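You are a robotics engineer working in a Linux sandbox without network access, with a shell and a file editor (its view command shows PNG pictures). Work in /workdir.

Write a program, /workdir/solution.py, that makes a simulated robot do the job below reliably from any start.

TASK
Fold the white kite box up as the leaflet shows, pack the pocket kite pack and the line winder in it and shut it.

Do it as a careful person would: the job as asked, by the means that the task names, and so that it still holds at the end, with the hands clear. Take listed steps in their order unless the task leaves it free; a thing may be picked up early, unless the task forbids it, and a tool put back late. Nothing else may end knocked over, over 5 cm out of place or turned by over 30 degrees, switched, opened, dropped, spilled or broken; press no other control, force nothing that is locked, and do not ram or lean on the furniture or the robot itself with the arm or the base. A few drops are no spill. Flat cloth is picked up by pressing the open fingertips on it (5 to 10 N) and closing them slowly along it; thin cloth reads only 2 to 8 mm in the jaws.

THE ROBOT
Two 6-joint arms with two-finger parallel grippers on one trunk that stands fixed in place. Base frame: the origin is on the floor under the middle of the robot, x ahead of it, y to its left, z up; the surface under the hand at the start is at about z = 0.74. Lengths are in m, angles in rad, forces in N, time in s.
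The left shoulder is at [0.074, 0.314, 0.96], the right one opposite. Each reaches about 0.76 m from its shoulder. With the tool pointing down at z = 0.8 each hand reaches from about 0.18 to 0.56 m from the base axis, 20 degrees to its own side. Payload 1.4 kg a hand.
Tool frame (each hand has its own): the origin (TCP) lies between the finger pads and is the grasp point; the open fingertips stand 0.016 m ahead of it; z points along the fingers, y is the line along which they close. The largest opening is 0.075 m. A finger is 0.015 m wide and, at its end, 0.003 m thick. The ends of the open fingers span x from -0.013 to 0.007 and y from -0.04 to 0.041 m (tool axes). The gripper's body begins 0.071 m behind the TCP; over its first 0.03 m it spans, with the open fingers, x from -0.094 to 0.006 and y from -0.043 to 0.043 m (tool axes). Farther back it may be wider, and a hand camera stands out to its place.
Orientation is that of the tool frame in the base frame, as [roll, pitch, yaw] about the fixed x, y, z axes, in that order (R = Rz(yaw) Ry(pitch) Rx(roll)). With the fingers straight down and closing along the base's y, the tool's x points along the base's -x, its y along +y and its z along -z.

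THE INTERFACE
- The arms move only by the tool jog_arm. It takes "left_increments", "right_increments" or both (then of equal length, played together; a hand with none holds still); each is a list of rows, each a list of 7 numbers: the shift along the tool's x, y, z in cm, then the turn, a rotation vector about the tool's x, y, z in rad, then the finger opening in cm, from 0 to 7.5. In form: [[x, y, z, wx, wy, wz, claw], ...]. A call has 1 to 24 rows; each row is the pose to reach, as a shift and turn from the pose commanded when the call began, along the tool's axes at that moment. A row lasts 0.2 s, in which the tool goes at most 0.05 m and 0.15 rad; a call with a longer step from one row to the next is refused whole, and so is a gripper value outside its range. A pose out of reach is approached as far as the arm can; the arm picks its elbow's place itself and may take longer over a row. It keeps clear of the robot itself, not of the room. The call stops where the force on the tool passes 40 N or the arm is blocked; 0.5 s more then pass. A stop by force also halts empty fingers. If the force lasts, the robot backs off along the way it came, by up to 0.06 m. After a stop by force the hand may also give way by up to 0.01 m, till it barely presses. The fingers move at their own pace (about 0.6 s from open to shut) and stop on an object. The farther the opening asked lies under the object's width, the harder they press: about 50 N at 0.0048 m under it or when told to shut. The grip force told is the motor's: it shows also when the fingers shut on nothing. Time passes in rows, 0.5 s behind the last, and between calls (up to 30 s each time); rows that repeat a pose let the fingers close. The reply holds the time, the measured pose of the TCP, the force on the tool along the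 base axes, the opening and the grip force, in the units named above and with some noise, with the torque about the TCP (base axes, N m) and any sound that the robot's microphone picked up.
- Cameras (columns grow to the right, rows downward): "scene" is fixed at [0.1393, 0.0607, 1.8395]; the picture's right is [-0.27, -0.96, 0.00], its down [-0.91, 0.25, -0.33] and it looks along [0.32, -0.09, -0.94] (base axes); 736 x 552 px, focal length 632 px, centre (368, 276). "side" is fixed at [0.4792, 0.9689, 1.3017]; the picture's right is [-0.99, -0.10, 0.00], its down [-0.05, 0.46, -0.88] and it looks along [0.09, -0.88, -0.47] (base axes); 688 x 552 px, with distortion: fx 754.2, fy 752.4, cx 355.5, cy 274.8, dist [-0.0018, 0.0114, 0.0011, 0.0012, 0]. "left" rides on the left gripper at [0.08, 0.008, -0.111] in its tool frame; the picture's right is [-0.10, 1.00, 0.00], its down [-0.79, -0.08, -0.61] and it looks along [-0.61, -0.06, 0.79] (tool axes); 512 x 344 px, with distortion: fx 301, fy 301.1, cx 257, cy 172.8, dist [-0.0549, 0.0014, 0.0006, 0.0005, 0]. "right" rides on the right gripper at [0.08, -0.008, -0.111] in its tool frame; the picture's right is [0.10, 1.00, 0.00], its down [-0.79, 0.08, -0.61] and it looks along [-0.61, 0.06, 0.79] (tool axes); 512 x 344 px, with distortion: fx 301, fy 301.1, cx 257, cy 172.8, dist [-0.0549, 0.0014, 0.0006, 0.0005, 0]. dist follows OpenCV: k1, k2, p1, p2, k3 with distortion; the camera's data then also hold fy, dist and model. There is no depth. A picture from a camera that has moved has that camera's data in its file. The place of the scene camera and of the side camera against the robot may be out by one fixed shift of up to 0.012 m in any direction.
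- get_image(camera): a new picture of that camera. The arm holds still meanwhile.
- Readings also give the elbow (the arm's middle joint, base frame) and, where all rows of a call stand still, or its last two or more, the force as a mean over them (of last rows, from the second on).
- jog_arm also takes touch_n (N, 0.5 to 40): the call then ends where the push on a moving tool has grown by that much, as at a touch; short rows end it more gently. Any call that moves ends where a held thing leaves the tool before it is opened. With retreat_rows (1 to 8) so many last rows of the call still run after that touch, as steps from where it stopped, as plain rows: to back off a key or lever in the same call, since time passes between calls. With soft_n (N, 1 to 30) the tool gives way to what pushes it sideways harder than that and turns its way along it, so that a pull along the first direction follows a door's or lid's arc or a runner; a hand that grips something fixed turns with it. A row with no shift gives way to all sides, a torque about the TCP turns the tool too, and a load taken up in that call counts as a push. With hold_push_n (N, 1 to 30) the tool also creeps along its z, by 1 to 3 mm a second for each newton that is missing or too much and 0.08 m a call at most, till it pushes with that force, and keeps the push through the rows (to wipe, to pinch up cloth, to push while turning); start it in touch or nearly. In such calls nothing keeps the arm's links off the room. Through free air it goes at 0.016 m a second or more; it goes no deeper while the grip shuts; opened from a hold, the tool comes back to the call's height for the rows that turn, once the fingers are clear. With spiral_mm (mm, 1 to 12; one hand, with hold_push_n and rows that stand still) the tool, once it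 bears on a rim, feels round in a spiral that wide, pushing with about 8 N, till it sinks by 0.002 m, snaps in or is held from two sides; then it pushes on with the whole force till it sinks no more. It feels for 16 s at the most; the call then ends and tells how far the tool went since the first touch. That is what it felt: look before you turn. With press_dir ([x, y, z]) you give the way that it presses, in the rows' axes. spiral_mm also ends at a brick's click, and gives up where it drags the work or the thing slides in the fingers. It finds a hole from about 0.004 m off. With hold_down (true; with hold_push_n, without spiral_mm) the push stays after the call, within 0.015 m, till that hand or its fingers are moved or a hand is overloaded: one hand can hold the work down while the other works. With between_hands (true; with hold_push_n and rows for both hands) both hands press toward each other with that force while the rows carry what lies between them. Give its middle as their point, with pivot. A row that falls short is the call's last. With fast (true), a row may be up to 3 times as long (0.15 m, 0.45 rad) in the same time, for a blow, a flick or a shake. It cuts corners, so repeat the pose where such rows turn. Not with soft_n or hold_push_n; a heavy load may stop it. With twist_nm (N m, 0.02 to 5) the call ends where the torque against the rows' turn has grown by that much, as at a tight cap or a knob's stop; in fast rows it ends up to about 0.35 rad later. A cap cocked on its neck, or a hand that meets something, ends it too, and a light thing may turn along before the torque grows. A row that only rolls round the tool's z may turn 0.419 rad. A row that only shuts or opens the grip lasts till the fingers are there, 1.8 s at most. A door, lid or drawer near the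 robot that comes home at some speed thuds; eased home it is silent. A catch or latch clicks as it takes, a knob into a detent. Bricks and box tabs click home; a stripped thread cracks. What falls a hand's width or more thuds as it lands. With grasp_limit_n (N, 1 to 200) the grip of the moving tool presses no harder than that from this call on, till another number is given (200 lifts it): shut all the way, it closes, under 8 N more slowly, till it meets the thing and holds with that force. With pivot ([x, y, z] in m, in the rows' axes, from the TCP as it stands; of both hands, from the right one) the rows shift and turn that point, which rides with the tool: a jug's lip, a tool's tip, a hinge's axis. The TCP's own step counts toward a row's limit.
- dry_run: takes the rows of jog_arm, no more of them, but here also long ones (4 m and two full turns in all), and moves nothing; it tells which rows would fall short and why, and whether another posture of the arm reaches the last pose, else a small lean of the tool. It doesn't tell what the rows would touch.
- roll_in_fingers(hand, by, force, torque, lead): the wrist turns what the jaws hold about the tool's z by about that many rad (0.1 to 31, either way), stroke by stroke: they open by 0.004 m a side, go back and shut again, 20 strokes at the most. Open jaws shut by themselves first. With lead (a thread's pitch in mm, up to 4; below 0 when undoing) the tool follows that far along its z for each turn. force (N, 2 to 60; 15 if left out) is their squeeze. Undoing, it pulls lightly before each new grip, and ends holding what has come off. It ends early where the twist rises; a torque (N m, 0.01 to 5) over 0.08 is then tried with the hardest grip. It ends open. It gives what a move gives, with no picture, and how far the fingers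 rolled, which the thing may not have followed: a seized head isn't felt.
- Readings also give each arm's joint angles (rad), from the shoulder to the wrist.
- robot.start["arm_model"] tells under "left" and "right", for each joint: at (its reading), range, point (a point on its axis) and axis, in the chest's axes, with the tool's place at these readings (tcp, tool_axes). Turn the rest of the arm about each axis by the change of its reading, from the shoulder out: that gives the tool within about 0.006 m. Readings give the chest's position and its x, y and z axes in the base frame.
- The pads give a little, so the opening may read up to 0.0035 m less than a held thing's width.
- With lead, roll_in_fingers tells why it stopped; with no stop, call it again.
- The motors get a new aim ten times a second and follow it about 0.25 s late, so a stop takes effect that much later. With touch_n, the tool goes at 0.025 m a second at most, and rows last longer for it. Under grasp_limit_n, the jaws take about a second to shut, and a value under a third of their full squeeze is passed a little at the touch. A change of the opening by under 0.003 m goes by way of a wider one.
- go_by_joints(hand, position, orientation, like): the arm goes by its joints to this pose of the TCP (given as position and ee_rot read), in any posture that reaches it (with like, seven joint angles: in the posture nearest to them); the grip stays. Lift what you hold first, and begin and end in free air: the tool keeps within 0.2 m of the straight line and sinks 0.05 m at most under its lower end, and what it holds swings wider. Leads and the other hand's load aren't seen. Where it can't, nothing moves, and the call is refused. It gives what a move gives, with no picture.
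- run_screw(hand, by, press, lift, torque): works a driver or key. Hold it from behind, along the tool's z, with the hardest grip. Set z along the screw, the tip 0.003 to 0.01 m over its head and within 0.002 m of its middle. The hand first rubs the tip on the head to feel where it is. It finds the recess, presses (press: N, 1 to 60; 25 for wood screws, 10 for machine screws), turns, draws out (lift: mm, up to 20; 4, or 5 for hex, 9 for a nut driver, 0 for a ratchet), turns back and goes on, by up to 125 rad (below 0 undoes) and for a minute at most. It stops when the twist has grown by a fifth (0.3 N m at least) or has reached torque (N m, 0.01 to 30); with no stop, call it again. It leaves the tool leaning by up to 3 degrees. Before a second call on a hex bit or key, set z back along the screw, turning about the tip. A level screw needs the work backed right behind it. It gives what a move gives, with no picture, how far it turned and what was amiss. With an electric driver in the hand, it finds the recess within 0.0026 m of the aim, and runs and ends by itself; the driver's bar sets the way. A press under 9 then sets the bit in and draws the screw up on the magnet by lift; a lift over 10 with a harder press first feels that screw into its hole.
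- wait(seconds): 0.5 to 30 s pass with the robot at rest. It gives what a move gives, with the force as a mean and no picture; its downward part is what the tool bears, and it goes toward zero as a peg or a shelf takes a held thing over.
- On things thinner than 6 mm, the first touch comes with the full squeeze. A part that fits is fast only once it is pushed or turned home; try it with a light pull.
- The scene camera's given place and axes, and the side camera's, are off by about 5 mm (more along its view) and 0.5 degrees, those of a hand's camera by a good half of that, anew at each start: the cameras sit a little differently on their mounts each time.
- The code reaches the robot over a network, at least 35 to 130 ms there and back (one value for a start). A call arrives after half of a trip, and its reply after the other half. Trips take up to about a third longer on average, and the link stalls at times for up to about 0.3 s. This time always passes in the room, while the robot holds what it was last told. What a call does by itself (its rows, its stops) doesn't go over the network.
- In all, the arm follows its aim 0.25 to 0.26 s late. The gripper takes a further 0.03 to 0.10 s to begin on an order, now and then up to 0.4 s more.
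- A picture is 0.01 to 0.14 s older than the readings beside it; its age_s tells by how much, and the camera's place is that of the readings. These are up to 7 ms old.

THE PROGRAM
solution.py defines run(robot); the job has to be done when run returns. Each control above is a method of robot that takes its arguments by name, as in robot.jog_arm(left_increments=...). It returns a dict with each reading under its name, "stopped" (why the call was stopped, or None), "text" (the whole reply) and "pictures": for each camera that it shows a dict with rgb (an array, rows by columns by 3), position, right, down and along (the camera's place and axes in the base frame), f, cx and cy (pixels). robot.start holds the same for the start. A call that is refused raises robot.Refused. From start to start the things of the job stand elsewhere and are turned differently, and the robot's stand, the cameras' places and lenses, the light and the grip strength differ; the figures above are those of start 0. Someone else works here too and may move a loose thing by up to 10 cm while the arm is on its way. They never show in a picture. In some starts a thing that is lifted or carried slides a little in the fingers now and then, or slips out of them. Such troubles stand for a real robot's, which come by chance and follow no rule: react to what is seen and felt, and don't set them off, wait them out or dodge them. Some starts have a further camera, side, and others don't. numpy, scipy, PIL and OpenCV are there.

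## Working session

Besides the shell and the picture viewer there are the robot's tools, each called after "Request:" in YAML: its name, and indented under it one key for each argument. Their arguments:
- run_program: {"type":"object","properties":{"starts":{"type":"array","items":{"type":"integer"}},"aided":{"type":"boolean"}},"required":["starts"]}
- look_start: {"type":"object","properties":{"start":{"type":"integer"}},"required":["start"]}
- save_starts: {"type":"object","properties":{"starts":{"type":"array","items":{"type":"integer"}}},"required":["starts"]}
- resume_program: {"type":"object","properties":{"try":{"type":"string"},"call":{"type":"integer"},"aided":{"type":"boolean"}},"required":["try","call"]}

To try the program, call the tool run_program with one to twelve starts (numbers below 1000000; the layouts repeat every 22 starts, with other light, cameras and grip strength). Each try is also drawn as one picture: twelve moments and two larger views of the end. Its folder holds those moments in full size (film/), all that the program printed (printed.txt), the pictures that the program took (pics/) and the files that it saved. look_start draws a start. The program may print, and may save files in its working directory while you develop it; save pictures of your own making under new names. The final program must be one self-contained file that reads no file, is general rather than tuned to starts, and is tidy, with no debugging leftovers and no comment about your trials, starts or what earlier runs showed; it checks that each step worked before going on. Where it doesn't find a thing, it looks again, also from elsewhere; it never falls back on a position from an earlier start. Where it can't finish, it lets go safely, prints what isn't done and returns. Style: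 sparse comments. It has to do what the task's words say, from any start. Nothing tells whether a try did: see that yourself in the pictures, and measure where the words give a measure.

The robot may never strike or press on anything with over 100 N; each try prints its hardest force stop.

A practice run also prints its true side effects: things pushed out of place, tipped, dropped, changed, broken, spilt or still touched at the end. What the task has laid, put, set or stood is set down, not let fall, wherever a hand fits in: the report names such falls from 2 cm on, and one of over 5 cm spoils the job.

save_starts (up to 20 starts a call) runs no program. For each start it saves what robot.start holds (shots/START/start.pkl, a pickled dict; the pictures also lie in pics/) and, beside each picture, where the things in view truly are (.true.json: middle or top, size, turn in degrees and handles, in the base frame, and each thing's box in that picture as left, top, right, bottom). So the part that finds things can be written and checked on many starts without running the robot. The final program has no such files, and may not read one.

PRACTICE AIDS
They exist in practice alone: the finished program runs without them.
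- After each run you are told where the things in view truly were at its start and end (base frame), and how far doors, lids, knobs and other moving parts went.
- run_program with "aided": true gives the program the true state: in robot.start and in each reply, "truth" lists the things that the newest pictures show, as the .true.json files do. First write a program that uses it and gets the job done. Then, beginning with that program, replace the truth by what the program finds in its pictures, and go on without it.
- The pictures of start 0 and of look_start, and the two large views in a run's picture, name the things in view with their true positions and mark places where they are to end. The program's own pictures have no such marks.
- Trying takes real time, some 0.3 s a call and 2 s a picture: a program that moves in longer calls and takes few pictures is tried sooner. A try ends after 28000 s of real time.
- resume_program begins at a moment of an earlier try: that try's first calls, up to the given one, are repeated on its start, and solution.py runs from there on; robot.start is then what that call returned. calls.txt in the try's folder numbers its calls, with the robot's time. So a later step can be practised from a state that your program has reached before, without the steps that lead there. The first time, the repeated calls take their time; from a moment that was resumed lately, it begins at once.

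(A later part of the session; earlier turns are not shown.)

```bash
cd /workdir && cat dev/x_dev.py; cat dev/c_fit.py
```

```text
import pickle, os, sys, time, copy, traceback, builtins
np.set_printoptions(precision=1,suppress=True,linewidth=160)
LOGF=open('log.txt','w')
def print(*a,**k):
    builtins.print(*a,**k,file=LOGF); LOGF.flush()
NCALL=[0]; OPT={'probe':(),'override':True,'stop':None}
LONG={'front wall':'front','back wall':'back','lid':'lid','tuck flap':'tuck'}
for _s,_n in ((1,'right'),(-1,'left')):
    for _k,_v in {'front ear':'front ear','back ear':'back ear','lid wing':'wing','outer wall':'outer','wall top':'top','inner wall':'inner'}.items(): LONG[f'{_n} {_k}']=(_v,_s)
TRUE={'T':None,'angles':{},'things':{},'fresh':set(),'tilt':0}; RAW=[]
def absorb(tr):
    for x in tr or []:
        n=x['name']
        if n=='white kite box': TRUE['T']=pose(turn(EZ,x['yaw']),(x['centre'][0]*1000,x['centre'][1]*1000,740)); TRUE['tilt']=x['tilt']; TRUE['fresh'].add('T')
        elif n[15:] in LONG: TRUE['angles'][LONG[n[15:]]]=x['now']; TRUE['fresh'].add(LONG[n[15:]])
        elif n in SIZES: TRUE['things'][n]=(1000*np.array(x['centre']),x['yaw'],x.get('tilt'))
class Counting:
    def __init__(s,r): s.r=r; s.start=r.start; s.Refused=r.Refused; absorb(r.start.get('truth'))
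    def __getattr__(s,n):
        def f(**k):
            NCALL[0]+=1; r=getattr(s.r,n)(**k)
            if n=='get_image': absorb(r.get('truth')); RAW[:]=[r['pictures'][k['camera']]]
            else: TRUE['fresh']=set()
            return r
        return f
_note=Rig.note
def note(self,reply):
    ex=[l[:330 if 'out of reach' in l else 110] for l in reply['text'].split('\n') if l and not l.startswith(('left_','right_','time','chest','stops so','left joints','right joints'))]
    F=[f"{h[0]}{np.linalg.norm(reply[h+'_force']):.0f}" for h in HANDS if np.linalg.norm(reply[h+'_force'])>29]
    fr=sys._getframe(1)
    while fr.f_code.co_name in ('play','move','new','run','squeeze','bear'): fr=fr.f_back
    if ex or F: print('  NOTE',NCALL[0],f'{fr.f_code.co_name}:{fr.f_lineno}',*F,*ex)
    if NCALL[0]>OPT.get('cap',1e9): raise KeyboardInterrupt
    if 0: print('  NOTE',NCALL[0],sys._getframe(3).f_code.co_name,*ex)
    return _note(self,reply)
Rig.note=note
def short(n): return n if isinstance(n,str) else ''.join(w[0] for w in n[0].split())+'+-'[n[1]<0]
LAST={}; MISS=[]
def fmt(est=None):
    A=TRUE['angles']; T=TRUE['T']
    if T is None: return f"{est.T[:2,3].round().astype(int).tolist()} {heading(est.T[:3,0]):.0f} "+' '.join(f'{short(k)}={v:.0f}' for k,v in est.angles.items() if abs(v-LAST.get(k,0))>1.4 and not LAST.update({k:v})) if est else ''
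    ch=[k for k in NAMES if k in TRUE['fresh'] and (abs(A[k]-LAST.get(k,0))>1.4 or est and abs(est.angle(k)-A[k])>2.5)]; LAST.update({k:A[k] for k in ch})
    s=f"{T[:2,3].round().astype(int).tolist()} {heading(T[:3,0]):.0f}"+(f" tilt {TRUE['tilt']}" if TRUE['tilt']>1 else '')
    if est: s+=f" e{(est.T-T)[:2,3].round().astype(int).tolist()}{wrap(heading(est.T[:3,0])-heading(T[:3,0])):+.0f}"
    return s+' '+' '.join(f'{short(k)}={A[k]:.0f}'+(f'({est.angle(k)-A[k]:+.0f})' if est and abs(est.angle(k)-A[k])>1.5 else '') for k in ch)
def show(arm,B,tag=''):
    t=lambda T: (inverse(B)@T)[:3,3]
    print(tag,arm.hand[0],'tip',t(arm.pose),'aim',t(arm.aim.T),'F',B[:3,:3].T@arm.force,'w',round(arm.width,1))
def probe(self,tag):
    if isinstance(tag,Exception): print('TROUBLE',NCALL[0],repr(tag),[f'{f.name}:{f.lineno}' for f in traceback.extract_tb(tag.__traceback__)[1:]]); snap(self,('scene','side')); return
    if tag.startswith('miss'):
        MISS.append(tuple(map(float,tag.split()[1:3])))
        if MISS[-1][0]>5 or MISS[-1][1]>0.035: print('   ',NCALL[0],tag,sys._getframe(2).f_code.co_name)
        return
    if tag.startswith('gap'): print('   ',NCALL[0],tag,'z',round(min(a.pose[2,3] for a in self.arms.values() if a.width>5)-740) if max(a.width for a in self.arms.values())>5 else ''); return
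    if not tag.startswith(tuple(OPT['probe'])):
        if tag.startswith(('slid','tuck','est')): print('   ',tag)
        return
    snap(self,('scene','side'))
    print(NCALL[0],' ',tag,fmt())
    for a in self.arms.values():
        if a.aim.T[2,3]<900: show(a,self.box.T,'     ')
Pilot.probe=probe
_shoot=Watcher.shoot
def shoot(self,name):
    v=_shoot(self,name); d=dict(RAW[0]); d['rgb']=cv2.imencode('.jpg',np.asarray(d['rgb'],np.uint8),[1,96,cv2.IMWRITE_JPEG_SAMPLING_FACTOR,cv2.IMWRITE_JPEG_SAMPLING_FACTOR_444])[1]; v.raw=(d,v.T,cv2.imencode('.png',v.free.astype('u1'))[1]); return v
Watcher.shoot=shoot
_follow=Watcher.follow; LOOKS=open('looks.pkl','wb')
def follow(self,views,ranges):
    prior=self.box; t=time.process_time()
    try: _follow(self,views,ranges)
    except Trouble as e:
        raise
        self.share=0
    if TRUE['T'] is not None:
        pickle.dump((NCALL[0],[v.raw for v in views],(prior.T,prior.angles),ranges,copy.deepcopy(TRUE)),LOOKS); LOOKS.flush()
    print(NCALL[0],sys._getframe(2).f_code.co_name if sys._getframe(2).f_code.co_name!='expect' else sys._getframe(3).f_code.co_name,fmt(self.box),f'F{self.box.angle("front"):.0f} B{self.box.angle("back"):.0f} q{self.share:.2f}')
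    if TRUE['T'] is not None:
        bad=[k for k in TRUE['fresh'] if k!='T' and abs(self.box.angle(k)-TRUE['angles'][k])>7]
        if 'T' in TRUE['fresh'] and (np.linalg.norm((self.box.T-TRUE['T'])[:2,3])>28 or abs(wrap(heading(self.box.T[:3,0])-heading(TRUE['T'][:3,0])))>7): bad.append('T')
        if bad: print('  TRACKFAIL',*map(short,bad))
Watcher.follow=follow
def after(cls,name,f):
    old=getattr(cls,name)
    def new(self,*a,**k):
        r=old(self,*a,**k); f(self,r,*a); return r
    setattr(cls,name,new)
after(Watcher,'find_box',lambda s,r:print(NCALL[0],'blank',fmt(s.box)))
after(Watcher,'solve',lambda s,r:print(NCALL[0],'cal',len(s.sightings),round(s.result.cost),fmt(s.box),s.result.x[:6]))
def snap(s,cams):
    for c in cams:
        if c=='any': c='side' if 'side' in s.robot.start['pictures'] else 'scene'
        if c in s.robot.start['pictures']: s.robot.get_image(camera=c)
def film(s,r,paths,*a):
    fr=sys._getframe(2)
    while fr.f_code.co_name in ('play','run','swing'): fr=fr.f_back
    if fr.f_code.co_name in OPT.get('film',()):
        n=NCALL[0]; snap(s,[next(iter(paths)).hand if c=='hand' else c for c in OPT.get('cams',('side',))]); B=inverse(s.box.T)
        print(n,f' {fr.f_code.co_name[:8]}:{fr.f_lineno}',fmt() if OPT.get('cams',1) else '',*[f"| {a.hand[0]} w{a.width:.1f}/{a.aim.opening:.0f} g{s.reply[a.hand+'_finger_force']:.1f} {apply(B,a.pose[:3,3]).round()} e{B[:3,:3]@(a.pose-a.aim.T)[:3,3]} F{(B[:3,:3]@a.force).round()}" for a in paths])
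after(Rig,'move',film)
def tt(n): return (TRUE['things'][n][0].round().astype(int).tolist(),*TRUE['things'][n][1:]) if n in TRUE['things'] else ''
after(Watcher,'find',lambda s,r,n:print(NCALL[0],'find',n[-4:],s.things[n][:2,3].round().astype(int).tolist(),round(heading(s.things[n][:3,0])),tt(n)))
after(Packer,'take',lambda s,r,a,n,*_:print(NCALL[0],'take',r,round(a.width,1),tt(n)))
after(Job,'pack',lambda s,r,n,*a:print('    in box',*[(apply(inverse(TRUE['T']),p).round().astype(int).tolist(),round(wrap(y-heading(TRUE['T'][:3,0]))),t) for p,y,t in TRUE['things'].values()]))
def save(job,k):
    robot,job.robot=job.robot,None; reply,job.reply=job.reply,None; job.result=None
    def plain(o): return {n:(plain(v) if isinstance(v,(Arm,Camera,Box,Step,Kinematics)) else v) for n,v in o.__dict__.items() if n!='arm'}
    pickle.dump(dict(k=k,call=NCALL[0],start={n:v for n,v in robot.start.items() if n!='truth'} if not os.path.exists('start.pkl') else None,arms={h:{n:getattr(a,n) for n in ('offsets','trunk','lead','command','wanted','reading','joints','width','lost')} for h,a in job.arms.items()},
        aims={h:(a.aim.T,a.aim.opening,a.aim.wrench) for h,a in job.arms.items()},cams={n:c.error for n,c in job.cameras.items()},box=(job.box.T,job.box.angles),things=job.things,
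        extra={n:v for n,v in job.__dict__.items() if n in('sightings','places','clicks','seen','broken','latched','pushed','misses')},true=TRUE),open(f'state{k}.pkl','wb'))
    open('start.pkl','w'); job.robot,job.reply=robot,reply
def restore(robot):
    import glob
    here=1000*np.r_[robot.start['left_position'],robot.start['right_position']]; best=None
    for f in glob.glob('/workdir/runs/*/state*.pkl'):
        if int(f.split('/')[-2].split('_')[0])<63: continue
        d=pickle.load(open(f,'rb')); gap=np.abs(here-np.r_[d['arms']['left']['reading'][:3,3],d['arms']['right']['reading'][:3,3]]).sum()
        if best is None or gap<best[0]: best=(gap,f,d)
    gap,f,d=best; run=f.split('/')[-2]; print('restored',run,d['k'],round(gap,2)); OPT['k']=d['k']
    st=next(s for s in (pickle.load(open(f,'rb'))['start'] for f in sorted(glob.glob(f'/workdir/runs/{run}/state*.pkl'))) if s)
    robot=Counting(robot); robot.start=st; job=Job(robot); NCALL[0]=d['call']; TRUE.update(d['true'])
    for h,a in job.arms.items(): a.__dict__.update(d['arms'][h]); T,o,w=d['aims'][h]; a.aim=Step(T,o,w[:3],w[3:])
    for n,c in job.cameras.items(): c.error=d['cams'][n]
    job.box=Box(*d['box']); job.things=d['things']; job.__dict__.update(d['extra']); job.reply=None; return job
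def go(job,last=99):
    first=OPT.get('k',0)
    try:
        if first>1: job.look()
        for k,(what,step) in enumerate(job.steps()):
            if first<=k<=last:
                t=job.carry_out(step,OPT.get('tries',2))
                if t: raise t
                save(job,k+1); print(f'== state{k+1} at call {NCALL[0]}: {what} (cpu {time.process_time():.0f})')
        job.robot.wait(seconds=30); snap(job,('scene','left')); print('END',fmt(),TRUE['angles']['lid'],TRUE['angles']['tuck'],TRUE['angles']['front'])
        print('DONE',np.percentile(MISS,(50,90,100),axis=0).T*((1,),(100,)))
    except (Exception,KeyboardInterrupt) as e:
        print('FAILED',NCALL[0],repr(e),[f'{f.name}:{f.lineno}' for f in traceback.extract_tb(e.__traceback__)[1:]])
        snap(job,('scene','side'))
        print('   ',fmt())


def sample(image, pixels):
    if not pixels.size:
        return np.zeros(pixels.shape[:-1], image.dtype)
    grid = pixels.reshape(len(pixels), -1, 2).astype(np.float32)
    return cv2.remap(image, grid, None, cv2.INTER_LINEAR).reshape(pixels.shape[:-1])


class View:
    """A picture, its camera's pose, and maps of what is card, what is red and what the robot hides."""

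    def __init__(self, data):
        self.T = pose(frame(data["along"], data["right"]), 1000 * np.array(data["position"]))
        self.f = vec(data["f"], data.get("fy", data["f"]))
        self.centre = vec(data["cx"], data["cy"]) - 0.5
        self.dist = np.array(data.get("dist", np.zeros(5)), float)
        r, g, b = cv2.split(cv2.GaussianBlur(np.asarray(data["rgb"], np.float32), (0, 0), 0.6) + 6)
        warm, cool = np.log(r / g), np.log(b / r)
        wood = (warm > 0.15) & (warm < 0.6) & (cool < -0.55) & (r > 60)
        if wood.sum() < 500:
            wood = cool <= np.percentile(cool, 5)
        lit = np.clip(4 * r / np.median(r[wood]) - 1.2, 0, 1)
        cool -= np.median(cool[wood])
        self.card = np.clip((cool - 0.45) / 0.2, -1, 1) * lit
        red = (r + b - 2 * g) / (r + g + b)
        glaring = (r > 245) * (-cool - 0.2) / 0.25
        self.red = np.clip(np.maximum((red - np.median(red[wood]) / 2 - 0.04) / 0.07, glaring), 0, 1) * lit
        self.wood = np.maximum(-self.card, 0) * (1 - self.red)
        self.blue = b + 14
        self.free = np.zeros(b.shape, np.float32)
        self.free[2:-2, 2:-2] = 1

    def pixels(self, local):
        """Pixels of points given in the camera's own frame."""
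        xy = np.clip(local[..., :2] / np.maximum(local[..., 2:], 1.0), -8, 8)
        k1, k2, p1, p2, k3 = self.dist
        x, y = xy[..., 0], xy[..., 1]
        r2 = np.minimum(x * x + y * y, 2.0)
        gain = 1 + r2 * (k1 + r2 * (k2 + r2 * k3))
        out = np.stack([x * gain + 2 * p1 * x * y + p2 * (r2 + 2 * x * x),
                        y * gain + p1 * (r2 + 2 * y * y) + 2 * p2 * x * y], -1)
        return out * self.f + self.centre

    def project(self, points):
        return self.pixels(apply(inverse(self.T), points))

    def hide(self, points, border=0):
        local = apply(inverse(self.T), points)
        if (local[:, 2] > 15).sum() > 2:
            hull = cv2.convexHull(self.pixels(local[local[:, 2] > 15]).astype(np.int32))
            cv2.fillConvexPoly(self.free, hull, 0)
            cv2.polylines(self.free, [hull], True, 0, 2 * border + 1)

    def from_above(self, maps, middle, size, step):
        """Maps resampled on a level grid round a point; also gives the grid."""
        xs, ys = (np.arange(-s, s + 1e-6, step) for s in size)
        grid = middle + np.stack([*np.meshgrid(xs, ys, indexing="ij"), np.zeros((len(xs), len(ys)))], -1)
        pixels = self.project(grid)
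        return [sample(m * self.free, pixels) for m in maps], grid

    def edges(self, poses, chosen=slice(None)):
        """Edges that run from light card to dark: rim index, point, direction to the dark, and whether on the outline."""
        index, eye = np.arange(len(RIM_PANEL))[chosen], self.T[:3, 3]
        T = np.array(poses)[RIM_PANEL[index]]
        point, out = (np.einsum("nij,nj->ni", T[:, :3, :3], a[index]) for a in (RIM_POINT, RIM_NORMAL))
        point += T[:, :3, 3]
        depth = np.linalg.norm(eye - point, axis=1, keepdims=True)
        face, cut = (((eye - point) * a).sum(1, keepdims=True) / depth for a in (T[:, :3, 2], out))
        front = np.sign(face) * T[:, :3, 2]
        away = (out * np.abs(face) - front * cut) / np.hypot(face, cut)
        pixel = depth / self.f[0]
        inner, outer = first_hit(poses, eye, np.vstack([point - (1 + pixel) * away, point + (2 + 2 * pixel) * away])).reshape(2, -1)
        seen = np.minimum(inner, outer) > 1 - (5 + 3 * pixel[:, 0]) / depth[:, 0] / np.maximum(np.abs(face[:, 0]), 0.25)
        dark = (RIM_ACROSS[index] < 0) & (cut[:, 0] > 0.4) & ~RIM_SLOT[index]
        near = seen & np.isfinite(inner) & (np.isinf(outer) | dark | (RIM_SLOT[index] & (np.abs(face[:, 0]) > 0.6)))
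        far = seen & dark & np.isfinite(outer)
        return (np.r_[index[near], index[far]], np.vstack([(point + HALF * front)[near], (point - HALF * front)[far]]),
                np.vstack([away[near], -away[far]]), np.r_[(np.isinf(outer) & ~RIM_SLOT[index])[near], np.zeros(far.sum(), bool)])

    def drops(self, points, away, reach):
        """How sharply the blue falls along each direction, by offset in pixels; also the pixels to a mm."""
        pixels = self.project(points)
        direction = self.project(points + away) - pixels
        scale = np.linalg.norm(direction, axis=1) + 1e-6
        offsets = np.arange(-reach - 1, reach + 1.01, 0.5)
        line = pixels[:, None] + offsets[:, None] * (direction / scale[:, None])[:, None]
        blue = sample(self.blue, line) + 1
        drop = (blue[:, :-4] - blue[:, 4:]) / np.maximum(blue[:, :-4], blue[:, 4:])
        usable = (sample(self.free, line) > 0.99).all(1) & (apply(inverse(self.T), points)[:, 2] > 40)
        return offsets[2:-2], drop, scale, usable

    def matches(self, poses, reach, chosen):
        """Edges found in the picture: rim index, response to a twist (pixels), offset (pixels), share found."""
        index, points, away, _ = self.edges(poses, chosen)
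        offsets, drop, scale, usable = self.drops(points, away, reach)
        rows = np.arange(len(index))
        best = np.clip((np.minimum(drop, 0.3 + 0.2 * drop) * (1 - 0.4 * (offsets / reach) ** 2)).argmax(1), 1, len(offsets) - 2)
        before, peak, after = (drop[rows, best + k] for k in (-1, 0, 1))
        offset = offsets[best] + np.clip(0.25 * (after - before) / np.maximum(2 * peak - before - after, 1e-3), -0.5, 0.5)
        found = usable & (peak > 0.12)
        twist = np.hstack([np.cross(points, away), away]) * scale[:, None]
        return index[found], twist[found], offset[found], index[usable]


def twist_of(point, axis):
    """Twist of a turn by one degree."""
    return np.radians(np.r_[axis, np.cross(point, axis)])


def shifted(T, x):
    """T moved by three turns (degrees) and three shifts in its own frame."""
    return T @ pose(rotvec(np.radians(x[:3])), x[3:])


def own_twists(T):
    return np.array([twist_of(T[:3, 3], a) for a in T[:3, :3].T] + [np.r_[0, 0, 0, a] for a in T[:3, :3].T]).T


def fit(views, box, slack, camera_slack, reaches, chosen=slice(None)):
    """Fits the box and the cameras to the pictures' edges. slack gives the spread of what may change: "turn" and
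    "shift" of the box, creases by name. Returns the box, the matrix of certainty and the edges that agree."""
    names = [name for name in slack if name in PANELS]
    spread = np.r_[slack.get("turn", 1e-3), [slack.get("shift", 1e-3)] * 2, [slack[n] for n in names],
                   np.tile(np.repeat(camera_slack, 3), len(views))]
    x, first, homes, count = np.zeros(len(spread)), box, [view.T for view in views], 3 + len(names)
    for reach in reaches:
        poses = box.poses()
        twists = np.column_stack([own_twists(box.T)[:, 2:5]] + [twist_of(C[:3, 3], C[:3, 0]) for C in map(box.crease, names)])
        rows, offsets, used, tried = [], [], [], []
        for k, view in enumerate(views):
            index, twist, offset, usable = view.matches(poses, reach, chosen)
            J = np.zeros((len(index), len(x)))
            J[:, :count] = twist @ twists * np.array([RIM_MOVED[n][index] for n in ["base"] * 3 + names]).T
            J[:, count + 6 * k:count + 6 * k + 6] = -twist @ own_twists(view.T)
            for store, value in zip((rows, offsets, used, tried), (J, offset, index, usable)):
                store.append(value)
        J, offset, step = np.vstack(rows), np.concatenate(offsets), np.zeros(len(x))
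        for tolerance in reach / 5 * vec(3, 2, 1, 1):
            weight = 0.5 / (1 + ((offset - J @ step) / tolerance) ** 2) ** 2 / max(1, reach / 4) ** 2
            certainty = J.T @ (weight[:, None] * J) + np.diag(spread ** -2)
            step = np.linalg.solve(certainty, J.T @ (weight * offset) - x / spread ** 2)
        x += step
        box = Box(shifted(first.T, np.r_[0, 0, x[:3], 0]), first.bent({n: first.angle(n) + d for n, d in zip(names, x[3:])}).angles)
        for view, home, move in zip(views, homes, x[count:].reshape(-1, 6)):
            view.T = shifted(home, move)
    agree = np.concatenate(used)[np.abs(offset - J @ step) < 1.3]
    return box, certainty, [np.bincount(RIM_PANEL[a], minlength=len(NAMES)) for a in (agree, np.concatenate(tried))]


def aim_camera(view, box):
    """Finds the camera's pose from the flat blank. Returns how certain it is, or None."""
    index, points, away, keep = view.edges(box.poses())
    keep &= np.arange(len(index)) % 2 == 0
    gap = np.linalg.norm(points[keep] - view.T[:3, 3], axis=1, keepdims=True) / 70
    card = cv2.GaussianBlur(view.card * view.free, (0, 0), 2)
    turns = Rotation.from_rotvec(np.radians(list(product(np.arange(-10, 10.1), np.arange(-10, 10.1), (-6, -3, 0, 3, 6))))).as_matrix()
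    inner, outer = (sample(card, view.pixels(apply(inverse(view.T), points[keep] + s * gap * away[keep]) @ turns)).sum(1) for s in (-1, 1))
    view.T = view.T @ pose(turns[(inner - outer).argmax()])
    _, certainty, (agree, tried) = fit([view], box, {}, (20, 50), (14, 10, 6, 4, 3, 3))
    return certainty[3:, 3:] if agree.sum() > max(80, 0.55 * tried.sum()) else None


def search(view, box, shift, spin, chosen=slice(None)):
    """Slides and turns the box till its outline parts card from wood best."""
    _, points, away, outline = view.edges(box.poses(), chosen)
    step = max(4.0, shift / 12)
    stride = max(1, outline.sum() // 120)
    points, away = points[outline][::stride], away[outline][::stride]
    card = cv2.GaussianBlur(view.card * view.free, (0, 0), step / 4)
    shifts = np.array([(x, y, 0) for x, y in product(np.arange(-shift, shift + 0.1, step), repeat=2)])
    best = (-np.inf, box)
    for angle in np.arange(-spin, spin + 0.1, step / 2):
        T = about(box.T[:3, 3], EZ, angle)
        inner, outer = (sample(card, view.project(apply(T, points + s * step * away) + shifts[:, None])).sum(1) for s in (-1, 1))
        score = (inner - outer) * (1 - 0.1 * np.linalg.norm(shifts, axis=1) / shift - 0.1 * abs(angle) / spin)
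        if score.max() > best[0]:
            best = (score.max(), Box(pose(None, shifts[score.argmax()]) @ T @ box.T, box.angles))
    return best[1]


def support(views, box, chosen):
    """How clearly the pictures show these edges where the box would have them."""
    poses, total = box.poses(), 0.0
    for view in views:
        _, points, away, outline = view.edges(poses, chosen)
        _, drop, scale, usable = view.drops(points, away, 2)
        inner, outer = (sample(view.card, view.project(points + s * away / scale[:, None])) for s in (-3, 4))
        colour = np.minimum(inner, 0) - 0.5 * outline * np.maximum(outer, 0)
        total += (usable * (np.minimum(drop.max(1), 0.35) / 0.35 - 0.4 + 0.6 * colour)).sum()
    return total


def scan(views, box, name, low, high, shown):
    """The angle of one crease that the pictures bear out best."""
    C = inverse(box.crease(name))
    lever = max(np.linalg.norm(apply(C @ T, np.c_[o, np.zeros(len(o))])[:, 1:], axis=1).max()
                for n, T, o in zip(NAMES, box.poses(), OUTLINES) if n in carried(name))
    angles = np.arange(low, high, np.clip(260 / lever, 1.5, 4))
    trust = 0.09 if name[0].endswith("ear") else 0.03
    scores = [support(views, box.bent({name: a}), RIM_MOVED[name] & shown) - trust * abs(a - box.angle(name)) for a in angles]
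    return box.bent({name: angles[np.argmax(scores)]})


def track(views, box, ranges, latched, shift=24, spin=8):
    """Follows the box after a stroke; ranges names the creases that it has worked, with the angles they may have."""
    ears = [(part, side) for part in ("front ear", "back ear") for side in latched]
    fixed = ears + [name for side in latched for name in carried(("outer", side))]
    shown = ~np.isin(RIM_PANEL, [NAMES.index(name) for name in ears]) & ~(RIM_SLOT & np.isin(np.sign(RIM_POINT[:, 0]), list(latched)))
    steady = shown & ~np.any([RIM_MOVED[name] for name in ranges] + [~shown], 0)
    for span in sorted({(shift, spin), (24, 8)}, reverse=True):
        box = search(views[0], box, *span)
    loose = {name: 5 for name in NAMES[1:] if abs(box.angle(name)) > 3 and name not in fixed}
    if box.angle("back") > 40:
        loose.setdefault("lid", 1.5)
    box = fit(views, box, {"turn": 3, "shift": 6, **{n: 6 for n in ("front", "back", "lid") if abs(box.angle(n)) > 3 and n not in ranges}},
              (0.03, 0.2), (8, 5), steady)[0]
    for name, (low, high) in ranges.items():
        box = scan(views, box, name, low, high, shown)
    slack = {"turn": 2, "shift": 4, **loose, **{name: 4 for name in ranges}}
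    box, _, (agree, tried) = fit(views, box, slack, (0.1, 0.6), (6, 4, 3, 3), shown)
    return box, agree.sum() / (tried.sum() + 20)


def lid_gap(view, box):
    """Height of the dark wedge that a camera at the side sees between the rim and the front of the lid."""
    side = np.sign(apply(inverse(box.T), view.T[:3, 3])[0])

    def blue(us, vs, zs):
        return sample(view.blue, view.project(apply(box.T, cuboid(us, vs, zs)))).reshape(len(us) * len(vs), -1)

    lid = np.percentile(blue(np.linspace(-60, 60, 9), np.linspace(-30, 40, 7), (62,)), 70)
    return (np.median(blue((82 * side,), np.arange(-48, -30, 2), np.arange(59, 77)), 0) < 0.72 * lid).sum()


def match_shape(maps, grid, paint, radius, yaws):
    """Place and turn at which the weights that paint gives for (u, v) fit the maps best, and how well (1 = fully)."""
    step = grid[1, 0, 0] - grid[0, 0, 0]
    count = int(radius / step)
    x, y = np.meshgrid(*[step * np.arange(-count, count + 1)] * 2, indexing="ij")
    best = (-np.inf, None)
    for yaw in yaws:
        weights = paint(x * cosd(yaw) + y * sind(yaw), y * cosd(yaw) - x * sind(yaw), yaw)
        parts = [cv2.matchTemplate(m, w.astype(np.float32), cv2.TM_CCORR) for m, w in zip(maps, weights)]
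        score = 0.6 * np.min(parts, 0) + 0.4 * np.mean(parts, 0)
        i, j = np.unravel_index(score.argmax(), score.shape)
        if score[i, j] > best[0]:
            best = (score[i, j], pose(turn(EZ, yaw), grid[i + count, j + count]))
    return best


def find_blank(view):
    shape = np.zeros((600, 600), np.uint8)
    for outline in OUTLINES:
        cv2.fillPoly(shape, [np.round(outline + (300, 220)).astype(np.int32)], 1)
    core, halo = (f(shape, np.ones((37, 37), np.uint8)) for f in (cv2.erode, cv2.dilate))
    bands = ((shape - core) / (shape - core).sum() - (halo - shape) / (halo - shape).sum()).astype(np.float32) * 25 / 2
    maps, grid = view.from_above([view.card], vec(480, 50, TABLE + 3), (500, 750), 5)
    score, T = match_shape(maps, grid, lambda u, v, _: [sample(bands, np.stack([u + 300, v + 300], -1))], 280, range(0, 360, 5))
    return Box(T @ pose(None, (0, -80, -3))) if score > 0.4 else None


PACK, WINDER = "pocket kite pack", "line winder"
SIZES = {PACK: vec(130, 46, 19), WINDER: vec(116, 44, 17)}


def on_table(view, name, T):
    """Share of the outline round a thing that shows the table's wood."""
    length, width, height = SIZES[name] + (44, 44, 0)
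    angles = np.linspace(0, 2 * np.pi, 48, endpoint=False)
    ring = np.clip(np.c_[np.cos(angles), np.sin(angles)], -0.7, 0.7) / 1.4 * (length, width)
    return (sample(view.wood * view.free, view.project(apply(T, np.c_[ring, np.full(48, -height)]))[None]) > 0.4).mean()


def find_thing(view, name, middle, size, step, yaws, on_card=False):
    """Finds a thing by its top face. The pack is half red and half white; the winder is white between red ends."""
    length, width, height = SIZES[name] / 2
    eye = view.T[:3, 3] - middle
    flank = 2 * height * eye / (eye[2] + 2 * height)

    def paint(u, v, yaw):
        def patch(low, high, half, at=(0, 0)):
            inward = np.minimum(np.minimum(u - at[0] - low, high - u + at[0]), half - np.abs(v - at[1]))
            return np.clip(inward / step + 0.5, 0, 1)

        def outline(border):
            foot = turn(EZ, -yaw) @ flank
            return np.max([patch(-length - border, length + border, width + border, s * foot) for s in (0, 0.5, 1)], 0)

        if name == PACK:
            parts = patch(-length, 0, width), patch(0, length / 2, width), patch(length / 2, length, width)
        else:
            parts = patch(-44, 44, 18.5), patch(-length, -46, width), patch(46, length, width)
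        ring = outline(9) - outline(0)
        return [part / part.sum() - ring / ring.sum() * (k > 0 or not on_card) for k, part in enumerate(parts)]

    maps = np.maximum(view.card, 0) * (1 - view.red), view.red, view.red
    maps, grid = view.from_above(maps, middle, np.add(size, 90), step)
    return match_shape(maps, grid, paint, 90, yaws)
```

```bash
cd /workdir && for d in runs/08[0-6]_*; do [ -f $d/log.txt ] && grep -h -A1 "fold the lid's flaps" $d/log.txt >/dev/null && echo "$d $(grep -h ' close ' $d/log.txt | head -2 | cut -c1-110 | tr '\n' '|')"; done; sed -n '/state11/,$p' runs/086_start233/log.txt | cut -c1-200 | head -70
```

```text
runs/081_start102 559 close [398, -3] -89 e[2, 0]+0 lid=35(+5) tuck=66(-4) w+=95(+5) F85 B89 q0.59|585 close [398, -4] -89 e[3, -1]+1 front=84(+6) back=91 lid=91(-7) w+=95(+5) F89 B91 q0.67|
runs/081_start103 533 close [398, -1] -92 e[1, 1]-0 lid=35(+5) tuck=66(-4) w-=90(+3) F84 B89 q0.60|559 close [398, -2] -92 e[1, 1]+0 front=84(+6) back=91 lid=91(-3) w-=90(+3) F90 B91 q0.64|
runs/081_start104 565 close [400, -2] -91 e[3, 1]-0 lid=36(+4) tuck=63(-3) w+=92(+4) w-=90(-3) F86 B89 q0.57|591 close [400, -3] -91 e[3, 2]-0 front=85(+5) back=91 lid=91(-5) w+=92(+4) w-=90(-3) F90 B92 q0.61|
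runs/081_start105 558 close [404, 5] -88 e[-5, -4]-0 lid=35(+5) tuck=63(-4) w+=88(+9) F86 B89 q0.57|584 close [404, 4] -88 e[-5, -5]-0 front=86(+4) back=91 lid=91(-6) w+=89(+8) F89 B91 q0.69|
runs/081_start106 528 close [407, -5] -89 e[-7, 6]+0 lid=34(+4) tuck=64(-3) F77 B89 q0.59|554 close [407, -6] -89 e[-7, 6]+0 front=84(-7) back=91(-2) lid=91(-3) F77 B89 q0.57|
runs/081_start107 546 close [404, -2] -91 e[-7, 2]+1 w+=89(-9) w-=91(+15) i-=95(+3) F85 B92 q0.51|572 close [404, -3] -90 e[-8, 2]-0 front=84(+5) lid=91(-6) w+=89(-9) w-=91(+15) i-=95(+3) F90 B91 q0.62|
runs/081_start109 575 close [402, -5] -91 e[-1, 3]+0 lid=35(+4) tuck=64(-4) w+=94(+4) w-=91(-4) F86 B89 q0.51|601 close [403, -6] -91 e[-1, 3]+0 front=84(+6) back=91 lid=91(-6) tuck=88(+3) w+=94(+4) w-=91(-4) F89 B92 q0.|
runs/081_start110 528 close [408, -1] -91 e[-10, -1]+0 lid=35(+4) tuck=64(-4) w+=93(-3) F82 B89 q0.59|554 close [409, -2] -90 e[-11, -1]-0 front=86(+4) back=91 lid=91(-7) w+=93(-3) F89 B91 q0.66|
runs/082_start100 578 close [397, -14] -88 e[-5, 12]+0 lid=36 w+=94(-4) w-=93(+3) F84 B92 q0.61|604 close [398, -15] -88 e[-6, 11]+0 front=87(+3) back=91 lid=91(-3) w+=94(-4) w-=93(+3) F90 B90 q0.64|
runs/082_start101 565 close [403, -4] -93 e[-2, -3]+0 tuck=63(-5) F77 B89 q0.59|591 close [404, -5] -92 e[-2, -3]-1 front=85(-8) back=91(-2) F77 B89 q0.58|
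runs/082_start108 557 close [399, 1] -92 e[-5, -2]+0 lid=33(+5) tuck=80(-4) w+=89(-10) w-=90(+4) F84 B89 q0.57|583 close [398, 1] -92 e[-4, -4]-0 front=84(+4) back=91 lid=85 tuck=93(-12) w+=89(-10) w-=90(+4) F88 B91 q0.60|
runs/082_start111 532 close [396, 0] -91 e[0, 2]-0 lid=34(+4) tuck=65(-3) F85 B89 q0.59|558 close [396, 0] -91 e[0, 1]-0 front=84(+5) back=91 lid=91(-7) F89 B91 q0.69|
runs/083_start112 547 close [396, -7] -91 e[-7, -1]-0 back=91(-2) lid=37(+5) tuck=64(-4) w+=94(-7) F86 B89 q0.58|571 close [396, -7] -91 e[-7, -2]-0 lid=91(-5) tuck=88 w+=93(-7) F90 B91 q0.63|
runs/083_start113 537 close [410, -12] -91 e[-7, 5]+0 lid=35(+2) w+=92(+3) F85 B91 q0.52|561 close [411, -12] -91 e[-7, 4]+0 front=83(+6) back=91 lid=91(-6) tuck=88 w+=92(+3) F90 B91 q0.61|
runs/083_start114 592 close [398, 10] -91 e[7, -3]-0 lid=34 tuck=64(-3) w+=95(-8) w-=89(+5) F89 B94 q0.51|616 close [399, 10] -91 e[1, -4]-0 front=84(+5) back=91 lid=91(-6) tuck=88 w+=94(-8) w-=89(+5) F90 B91 q0.63|
runs/083_start115 550 close [396, 2] -92 e[0, 2]+0 lid=35(+4) tuck=66(-3) F86 B89 q0.63|574 close [397, 1] -92 e[-1, 2]+0 front=85(+4) lid=91(-3) tuck=88(-2) F89 B91 q0.65|
runs/083_start116 548 close [399, 3] -90 e[0, -2]+0 lid=36(+4) tuck=63(-3) w-=91(-3) F85 B89 q0.63|572 close [400, 3] -90 e[0, -3]+0 front=85(+6) lid=91(-2) tuck=88 w-=91(-3) F91 B91 q0.66|
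runs/083_start117 592 close [416, -4] -90 e[-8, 2]+0 lid=36(+3) tuck=60(-3) t+=81 F87 B90 q0.60|616 close [417, -5] -89 e[-8, 2]-0 front=86(+3) lid=92(-3) tuck=88(-2) F89 B91 q0.67|
runs/083_start118 534 close [404, 2] -92 e[3, -3]-1 lid=35(+2) F90 B92 q0.55|558 close [404, 1] -92 e[0, -4]-0 front=84(+5) lid=91(-6) tuck=88(-2) F90 B91 q0.64|
runs/083_start119 532 close [394, 3] -89 e[-3, 1]-0 lid=36(+5) tuck=63(-4) w-=93(+11) F86 B89 q0.57|556 close [394, 3] -88 e[-3, 0]-1 front=85(+4) back=91 lid=91(-7) tuck=88 w-=93(+11) F89 B91 q0.69|
runs/083_start120 581 close [399, 1] -88 e[0, -2]-0 lid=34(+5) tuck=67(-4) F84 B89 q0.59|605 close [399, 1] -88 e[1, -3]-0 front=84(+6) lid=91(-6) tuck=88 F89 B91 q0.64|
runs/083_start121 582 close [397, 0] -91 e[-4, 2]+1 lid=36(+4) tuck=63(-3) w-=91(-3) F92 B89 q0.55|606 close [397, 0] -90 e[-4, 1]-0 front=84(+6) back=91 lid=91(-7) tuck=88(-4) w+=94(+3) w-=90(-3) F89 B91 q0.6|
runs/083_start122 788 close [397, -10] -91 e[-4, 8]-0 lid=37(+3) tuck=67(-4) w-=92(+12) F84 B90 q0.59|
runs/083_start123 600 close [399, 0] -90 e[-5, -1]+0 lid=34(+4) tuck=63(-3) w+=92(+4) F84 B89 q0.59|624 close [399, -1] -89 e[-5, -1]-0 front=84(+6) lid=91(-6) tuck=88 w+=92(+4) F90 B91 q0.68|
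runs/086_start233 563 close [399, 6] -88 e[-3, -1]+0 lid=36(-18) w+=93(-3) F84 B93 q0.51|595 close [399, 5] -88 e[-4, 0]-0 lid=43(+4) tuck=63(-3) w+=93(-9) F84 B89 q0.51|
runs/086_start234 560 close [394, 5] -90 e[5, -6]-1 lid=35(+4) tuck=65(-3) w-=91(-3) F84 B89 q0.60|606 close [394, 4] -90 e[5, -5]-1 front=88(-3) lid=53(+4) tuck=56(-4) fe-=90 w-=91(-3) F85 B90 q0.61|
runs/086_start235 520 close [400, 0] -89 e[-4, 1]+0 w-=91(+5) F84 B92 q0.58|566 close [400, 0] -89 e[-4, 1]-0 lid=53(+3) tuck=50(-3) fe-=90 w-=91(+6) F87 B90 q0.69|
runs/086_start236 598 close [397, 0] -89 e[4, 1]-0 lid=35(+4) tuck=64(-3) w-=93(-3) o-=90(-90) t-=81(-81) i-=99(-84) F84 B89 q0.|644 close [397, -1] -89 e[4, 2]-0 front=88(-3) lid=51(+4) tuck=56(-4) w-=93(-3) o-=90(-90) t-=81(-81) i-=99(-8|
runs/086_start237 626 close [400, 0] -92 e[-1, 3]+0  F90 B92 q0.58|672 close [401, -1] -92 e[-3, 3]+1 lid=53(+4) tuck=57(-4) F91 B90 q0.64|
runs/086_start238 585 close [398, -1] -89 e[-4, 2]-0 lid=34(+4) tuck=65(-3) w+=94(-9) F76 B90 q0.58|635 close [398, -1] -89 e[-4, 1]-0 front=89(-13) back=91(-2) lid=91(-3) w+=94(-9) F76 B89 q0.61|
runs/086_start239 585 close [395, -2] -87 e[-4, -2]-0 lid=34(+4) tuck=64(-3) F77 B89 q0.60|631 close [395, -2] -87 e[-4, -2]-0 front=90(-15) lid=53(+4) tuck=56(-5) w-=91(-3) F75 B89 q0.59|
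runs/086_start240 513 close [390, -3] -93 e[-3, -2]+0 tuck=64(-3) w-=92(+3) F84 B89 q0.57|559 close [390, -3] -93 e[-3, -1]+0 lid=53(+4) tuck=52(-4) w-=92(+4) F85 B89 q0.64|
runs/086_start241 551 close [381, -1] -96 e[4, 3]+0 tuck=66(-3) w+=95(+6) F87 B89 q0.51|597 close [381, -2] -96 e[4, 3]+0 front=88(+3) lid=53(+3) tuck=56(-4) F91 B90 q0.61|
runs/086_start255 566 close [396, -3] -89 e[-2, -3]-1 lid=35(+4) tuck=64(-3) F84 B89 q0.59|612 close [396, -4] -89 e[-2, -3]-0 front=84(+6) lid=91(-6) fe-=90 F90 B91 q0.67|
== state11 at call 525: fold the lid's flaps (cpu 59)
528  hold:1184 [400, 7] -88 front=84 back=86 | l w0.0/0 g42.3 [-90. -23.  73.] e[ 0.4 -1.  -1.2] F[-0.  0. -0.]
531  hold:1185 [400, 7] -88  | l w0.0/0 g42.8 [-90. -24.  64.] e[ 0.7 -2.3 -0.9] F[  0.   1. -15.]
535  push_rou:1615 [400, 6] -88  | r w0.0/0 g42.6 [ 36.  80. 150.] e[ 0.5  0.  -2.1] F[ 0. -0.  0.]
538  push_rou:1618 [400, 6] -88 back=90 lid=15 | r w0.0/0 g42.3 [ 35.  38. 148.] e[-1.3 -7.9 -2.8] F[ 1. -3.  1.]
541  push_rou:1618 [400, 6] -88 lid=24 | r w0.0/0 g42.8 [ 33.  22. 140.] e[-2.6  6.8  2. ] F[ 0. -2.  0.]
544  push_rou:1618 [400, 6] -88 lid=39 | r w0.0/0 g42.3 [ 34.   4. 128.] e[-2.4  3.5 -0.1] F[ 0. -2.  0.]
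547  push_rou:1618 [400, 6] -88 lid=56 | r w0.0/0 g42.6 [ 36. -14. 109.] e[-0.1 -0.1 -1.8] F[ 1. -2.  0.]
550  push_rou:1618 [400, 6] -88 lid=63 | r w0.0/0 g43.0 [ 36. -18. 101.] e[-0.1  1.1 -0.1] F[ 1. -1.  0.]
554  push_rou:1627 [399, 6] -88 lid=36 | r w0.0/0 g42.4 [ 70.  39. 193.] e[-0.2 -0.5  3.6] F[0. 0. 0.]
563 close [399, 6] -88 e[-3, -1]+0 lid=36(-18) w+=93(-3) F84 B93 q0.51
  TRACKFAIL lid
566  hold:1184 [399, 6] -88  | l w0.0/0 g42.7 [-90. -22.  73.] e[ 0.2  0.1 -1. ] F[-0. -0.  0.]
569  hold:1185 [399, 6] -88  | l w0.0/0 g42.5 [-91. -24.  63.] e[-0.6 -2.4 -1.8] F[  0.   0. -15.]
573  push_rou:1615 [399, 6] -88  | r w0.0/0 g42.6 [ 36.  37. 152.] e[-0.1  0.   0.1] F[ 0. -0. -0.]
576  push_rou:1618 [399, 6] -88 lid=44 | r w0.0/0 g42.3 [ 39. -10. 132.] e[  2.6 -15.2  -7.1] F[-0. -0.  0.]
579  push_rou:1618 [399, 6] -88 lid=59 | r w0.0/0 g42.5 [ 37. -23. 111.] e[0.5 0.6 0.8] F[ 0. -2. -0.]
582  push_rou:1618 [399, 6] -88 lid=73 | r w0.0/0 g42.7 [ 36. -33.  90.] e[0.4 1.3 1.5] F[ 1. -2.  0.]
586  push_rou:1627 [399, 6] -88 lid=43 | r w0.0/0 g42.4 [ 70.   9. 182.] e[-0.2 -1.4 -3. ] F[1. 0. 1.]
595 close [399, 5] -88 e[-4, 0]-0 lid=43(+4) tuck=63(-3) w+=93(-9) F84 B89 q0.51
  TRACKFAIL w+
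598  hold:1184 [399, 5] -88  | l w0.0/0 g42.0 [-91. -22.  73.] e[-0.2 -0.2 -1.1] F[-1. -1.  0.]
601  hold:1185 [399, 5] -88  | l w0.0/0 g42.1 [-90. -23.  63.] e[ 0.3 -1.5 -2.1] F[ -0.  -0. -14.]
tuck_in 108
605  tuck_in:1685 [399, 5] -88  | r w74.9/76 g0.1 [  0. -31. 128.] e[ 0.3 -0.3 -1.3] F[ 0. -0. -0.]
608  tuck_in:1686 [399, 5] -88 lid=65 tuck=73 fe-=91 | r w45.6/45 g1.3 [ -0. -27. 112.] e[-0.  -7.1 -1.2] F[-0.  2. -1.]
    tuck 96
611  tuck_in:1693 [400, 5] -88 lid=76 tuck=69 | r w40.8/40 g1.0 [ -1. -33.  98.] e[ -1.1 -11.   -5.1] F[ 0.  2. -0.]
    tuck 100
614  tuck_in:1693 [410, 6] -83 lid=82 tuck=54 fe-=90 | r w37.0/36 g0.5 [  2. -27.  92.] e[ 1.7 -4.  -2.2] F[-1.  3. -3.]
    tuck 119
617  tuck_in:1693 [410, 6] -83 lid=84 tuck=44 | r w40.8/41 g0.2 [  2. -27.  90.] e[1.9 2.7 5.7] F[-3.  4. -5.]
    tuck 118
620  tuck_in:1693 [410, 6] -83 tuck=35 | r w44.6/45 g0.0 [ -2. -27.  89.] e[-2.1  7.4 15.6] F[-4.  5. -7.]
    tuck 117
623  tuck_in:1695 [410, 6] -83 lid=82 tuck=54 | r w63.6/64 g0.0 [ -1. -47.  74.] e[-0.6  5.1  3.9] F[-1.  1. -4.]
626  press_li:1701 [410, 6] -83 lid=86 tuck=27 | r w63.6/64 g0.1 [ -1. -47.  69.] e[-0.8  5.9  6.6] F[ -0.   0. -11.]
630  press_li:1704 [410, 6] -83 lid=78 tuck=41 | r w63.6/64 g0.2 [ -0. -46.  79.] e[-0.4  4.6  0.9] F[ 0. -0.  1.]
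641 close [410, 6] -83 e[-5, -1]+0 front=84(+4) lid=54(+4) tuck=41(+11) w+=93(-12) F88 B90 q0.48
  TRACKFAIL tuck w+
646 close [410, 6] -83 e[-5, -1]+0 front=84(+5) lid=54(+4) tuck=41(-5) w+=93(-12) F88 B89 q0.59
  TRACKFAIL w+
651  drag:1447 [410, 6] -83  | l w0.0/0 g42.0 [-92. -10.  72.] e[-0.1  0.2 -1.2] F[0. 0. 0.] | r w0.0/0 g43.7 [ 91. -11.  73.] e[-0.6 -0.9  0.3] F[-0.  0. -1.]
654  drag:1448 [410, 6] -83  | l w0.0/0 g42.0 [-94. -12.  61.] e[-2.1 -2.  -3.9] F[ 1.  1. -8.] | r w0.0/0 g43.3 [ 90. -11.  64.] e[-1.8 -0.8 -1. ] F[-0.  1. -8.]
657  drag:1449 [406, 1] -92  | l w0.0/0 g42.1 [-91.  -0.  60.] e[-2.   2.3 -4.9] F[ 2.  2. -5.] | r w0.0/0 g42.9 [ 94. -35.  61.] e[ 0.8 -2.8 -3.5] F[ 2. -6. -2.]
660  drag:1451 [406, 1] -92  | l w0.0/0 g42.9 [-91.  -2. 114.] e[-2.1  1.3 -1. ] F[0. 0. 0.] | r w0.0/0 g43.0 [ 95. -34. 115.] e[ 1.5 -1.1 -0. ] F[-0.  0. -0.]
669 bring_to [406, 1] -92 e[-4, -1]+0 lid=53(+5) tuck=41(-6) w+=93(-10) F85 B89 q0.55
  TRACKFAIL w+
672  hold:1184 [406, 1] -92  | l w0.0/0 g42.2 [-90. -22.  74.] e[ 0.8 -0.1 -0.4] F[-0. -0.  0.]
675  hold:1185 [406, 1] -92  | l w0.0/0 g42.7 [-90. -24.  64.] e[ 0.5 -1.7 -1.2] F[  0.   1. -15.]
tuck_in 114
679  tuck_in:1685 [406, 1] -92  | r w74.4/82 g0.1 [ -1. -46. 122.] e[-1.5 -2.1  0.7] F[-0.  0. -1.]
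682  tuck_in:1686 [406, 1] -92 lid=55 | r w42.5/42 g0.0 [  6.   7. 120.] e[ 5.6 24.9  8.5] F[ 0. -0.  0.]
    tuck 133
685  tuck_in:1693 [406, 1] -92 lid=60 | r w46.3/46 g0.0 [  3.   2. 118.] e[ 3.2 27.7 12.8] F[-0. -1.  0.]
    tuck 130
688  tuck_in:1693 [406, 1] -92 lid=70 | r w50.4/51 g0.0 [  1. -10. 106.] e[ 1.1 22.6  9.3] F[ 0. -1.  0.]
    tuck 122
691  tuck_in:1693 [406, 1] -92 lid=77 | r w54.2/54 g0.2 [ -3. -17.  98.] e[-2.6 21.  11.6] F[ 1. -2.  0.]
    tuck 116
694  tuck_in:1693 [406, 1] -92 lid=84 | r w54.2/54 g0.1 [ -3. -21.  90.] e[-3.3 19.1 14.9] F[ 1. -1. -1.]
    tuck 115
697  tuck_in:1695 [406, 1] -92 tuck=45 | r w64.6/64 g0.0 [  1. -50.  71.] e[0.9 1.7 1.3] F[-1.  1. -3.]
700  press_li:1701 [406, 1] -92 lid=86 tuck=23 | r w64.3/64 g0.0 [ -0. -51.  69.] e[-0.2  1.8  6.4] F[ -1.   0. -11.]
704  press_li:1704 [406, 1] -92 lid=78 tuck=36 | r w64.6/64 g0.1 [  1. -49.  78.] e[ 1.   1.8 -0.5] F[-1.  0.  0.]
715 close [406, 1] -92 e[-4, -1]+0 lid=54(+4) tuck=39(-6) w+=93(-10) F85 B90 q0.58
  TRACKFAIL w+
720 close [406, 1] -92 e[-4, -2]+0 lid=54(+4) tuck=39(-5) w+=93(-9) F85 B90 q0.60
  TRACKFAIL w+
723  hold:1184 [406, 1] -92  | l w0.0/0 g42.3 [-89. -22.  73.] e[ 1.   0.1 -1. ] F[0. 0. 0.]
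```

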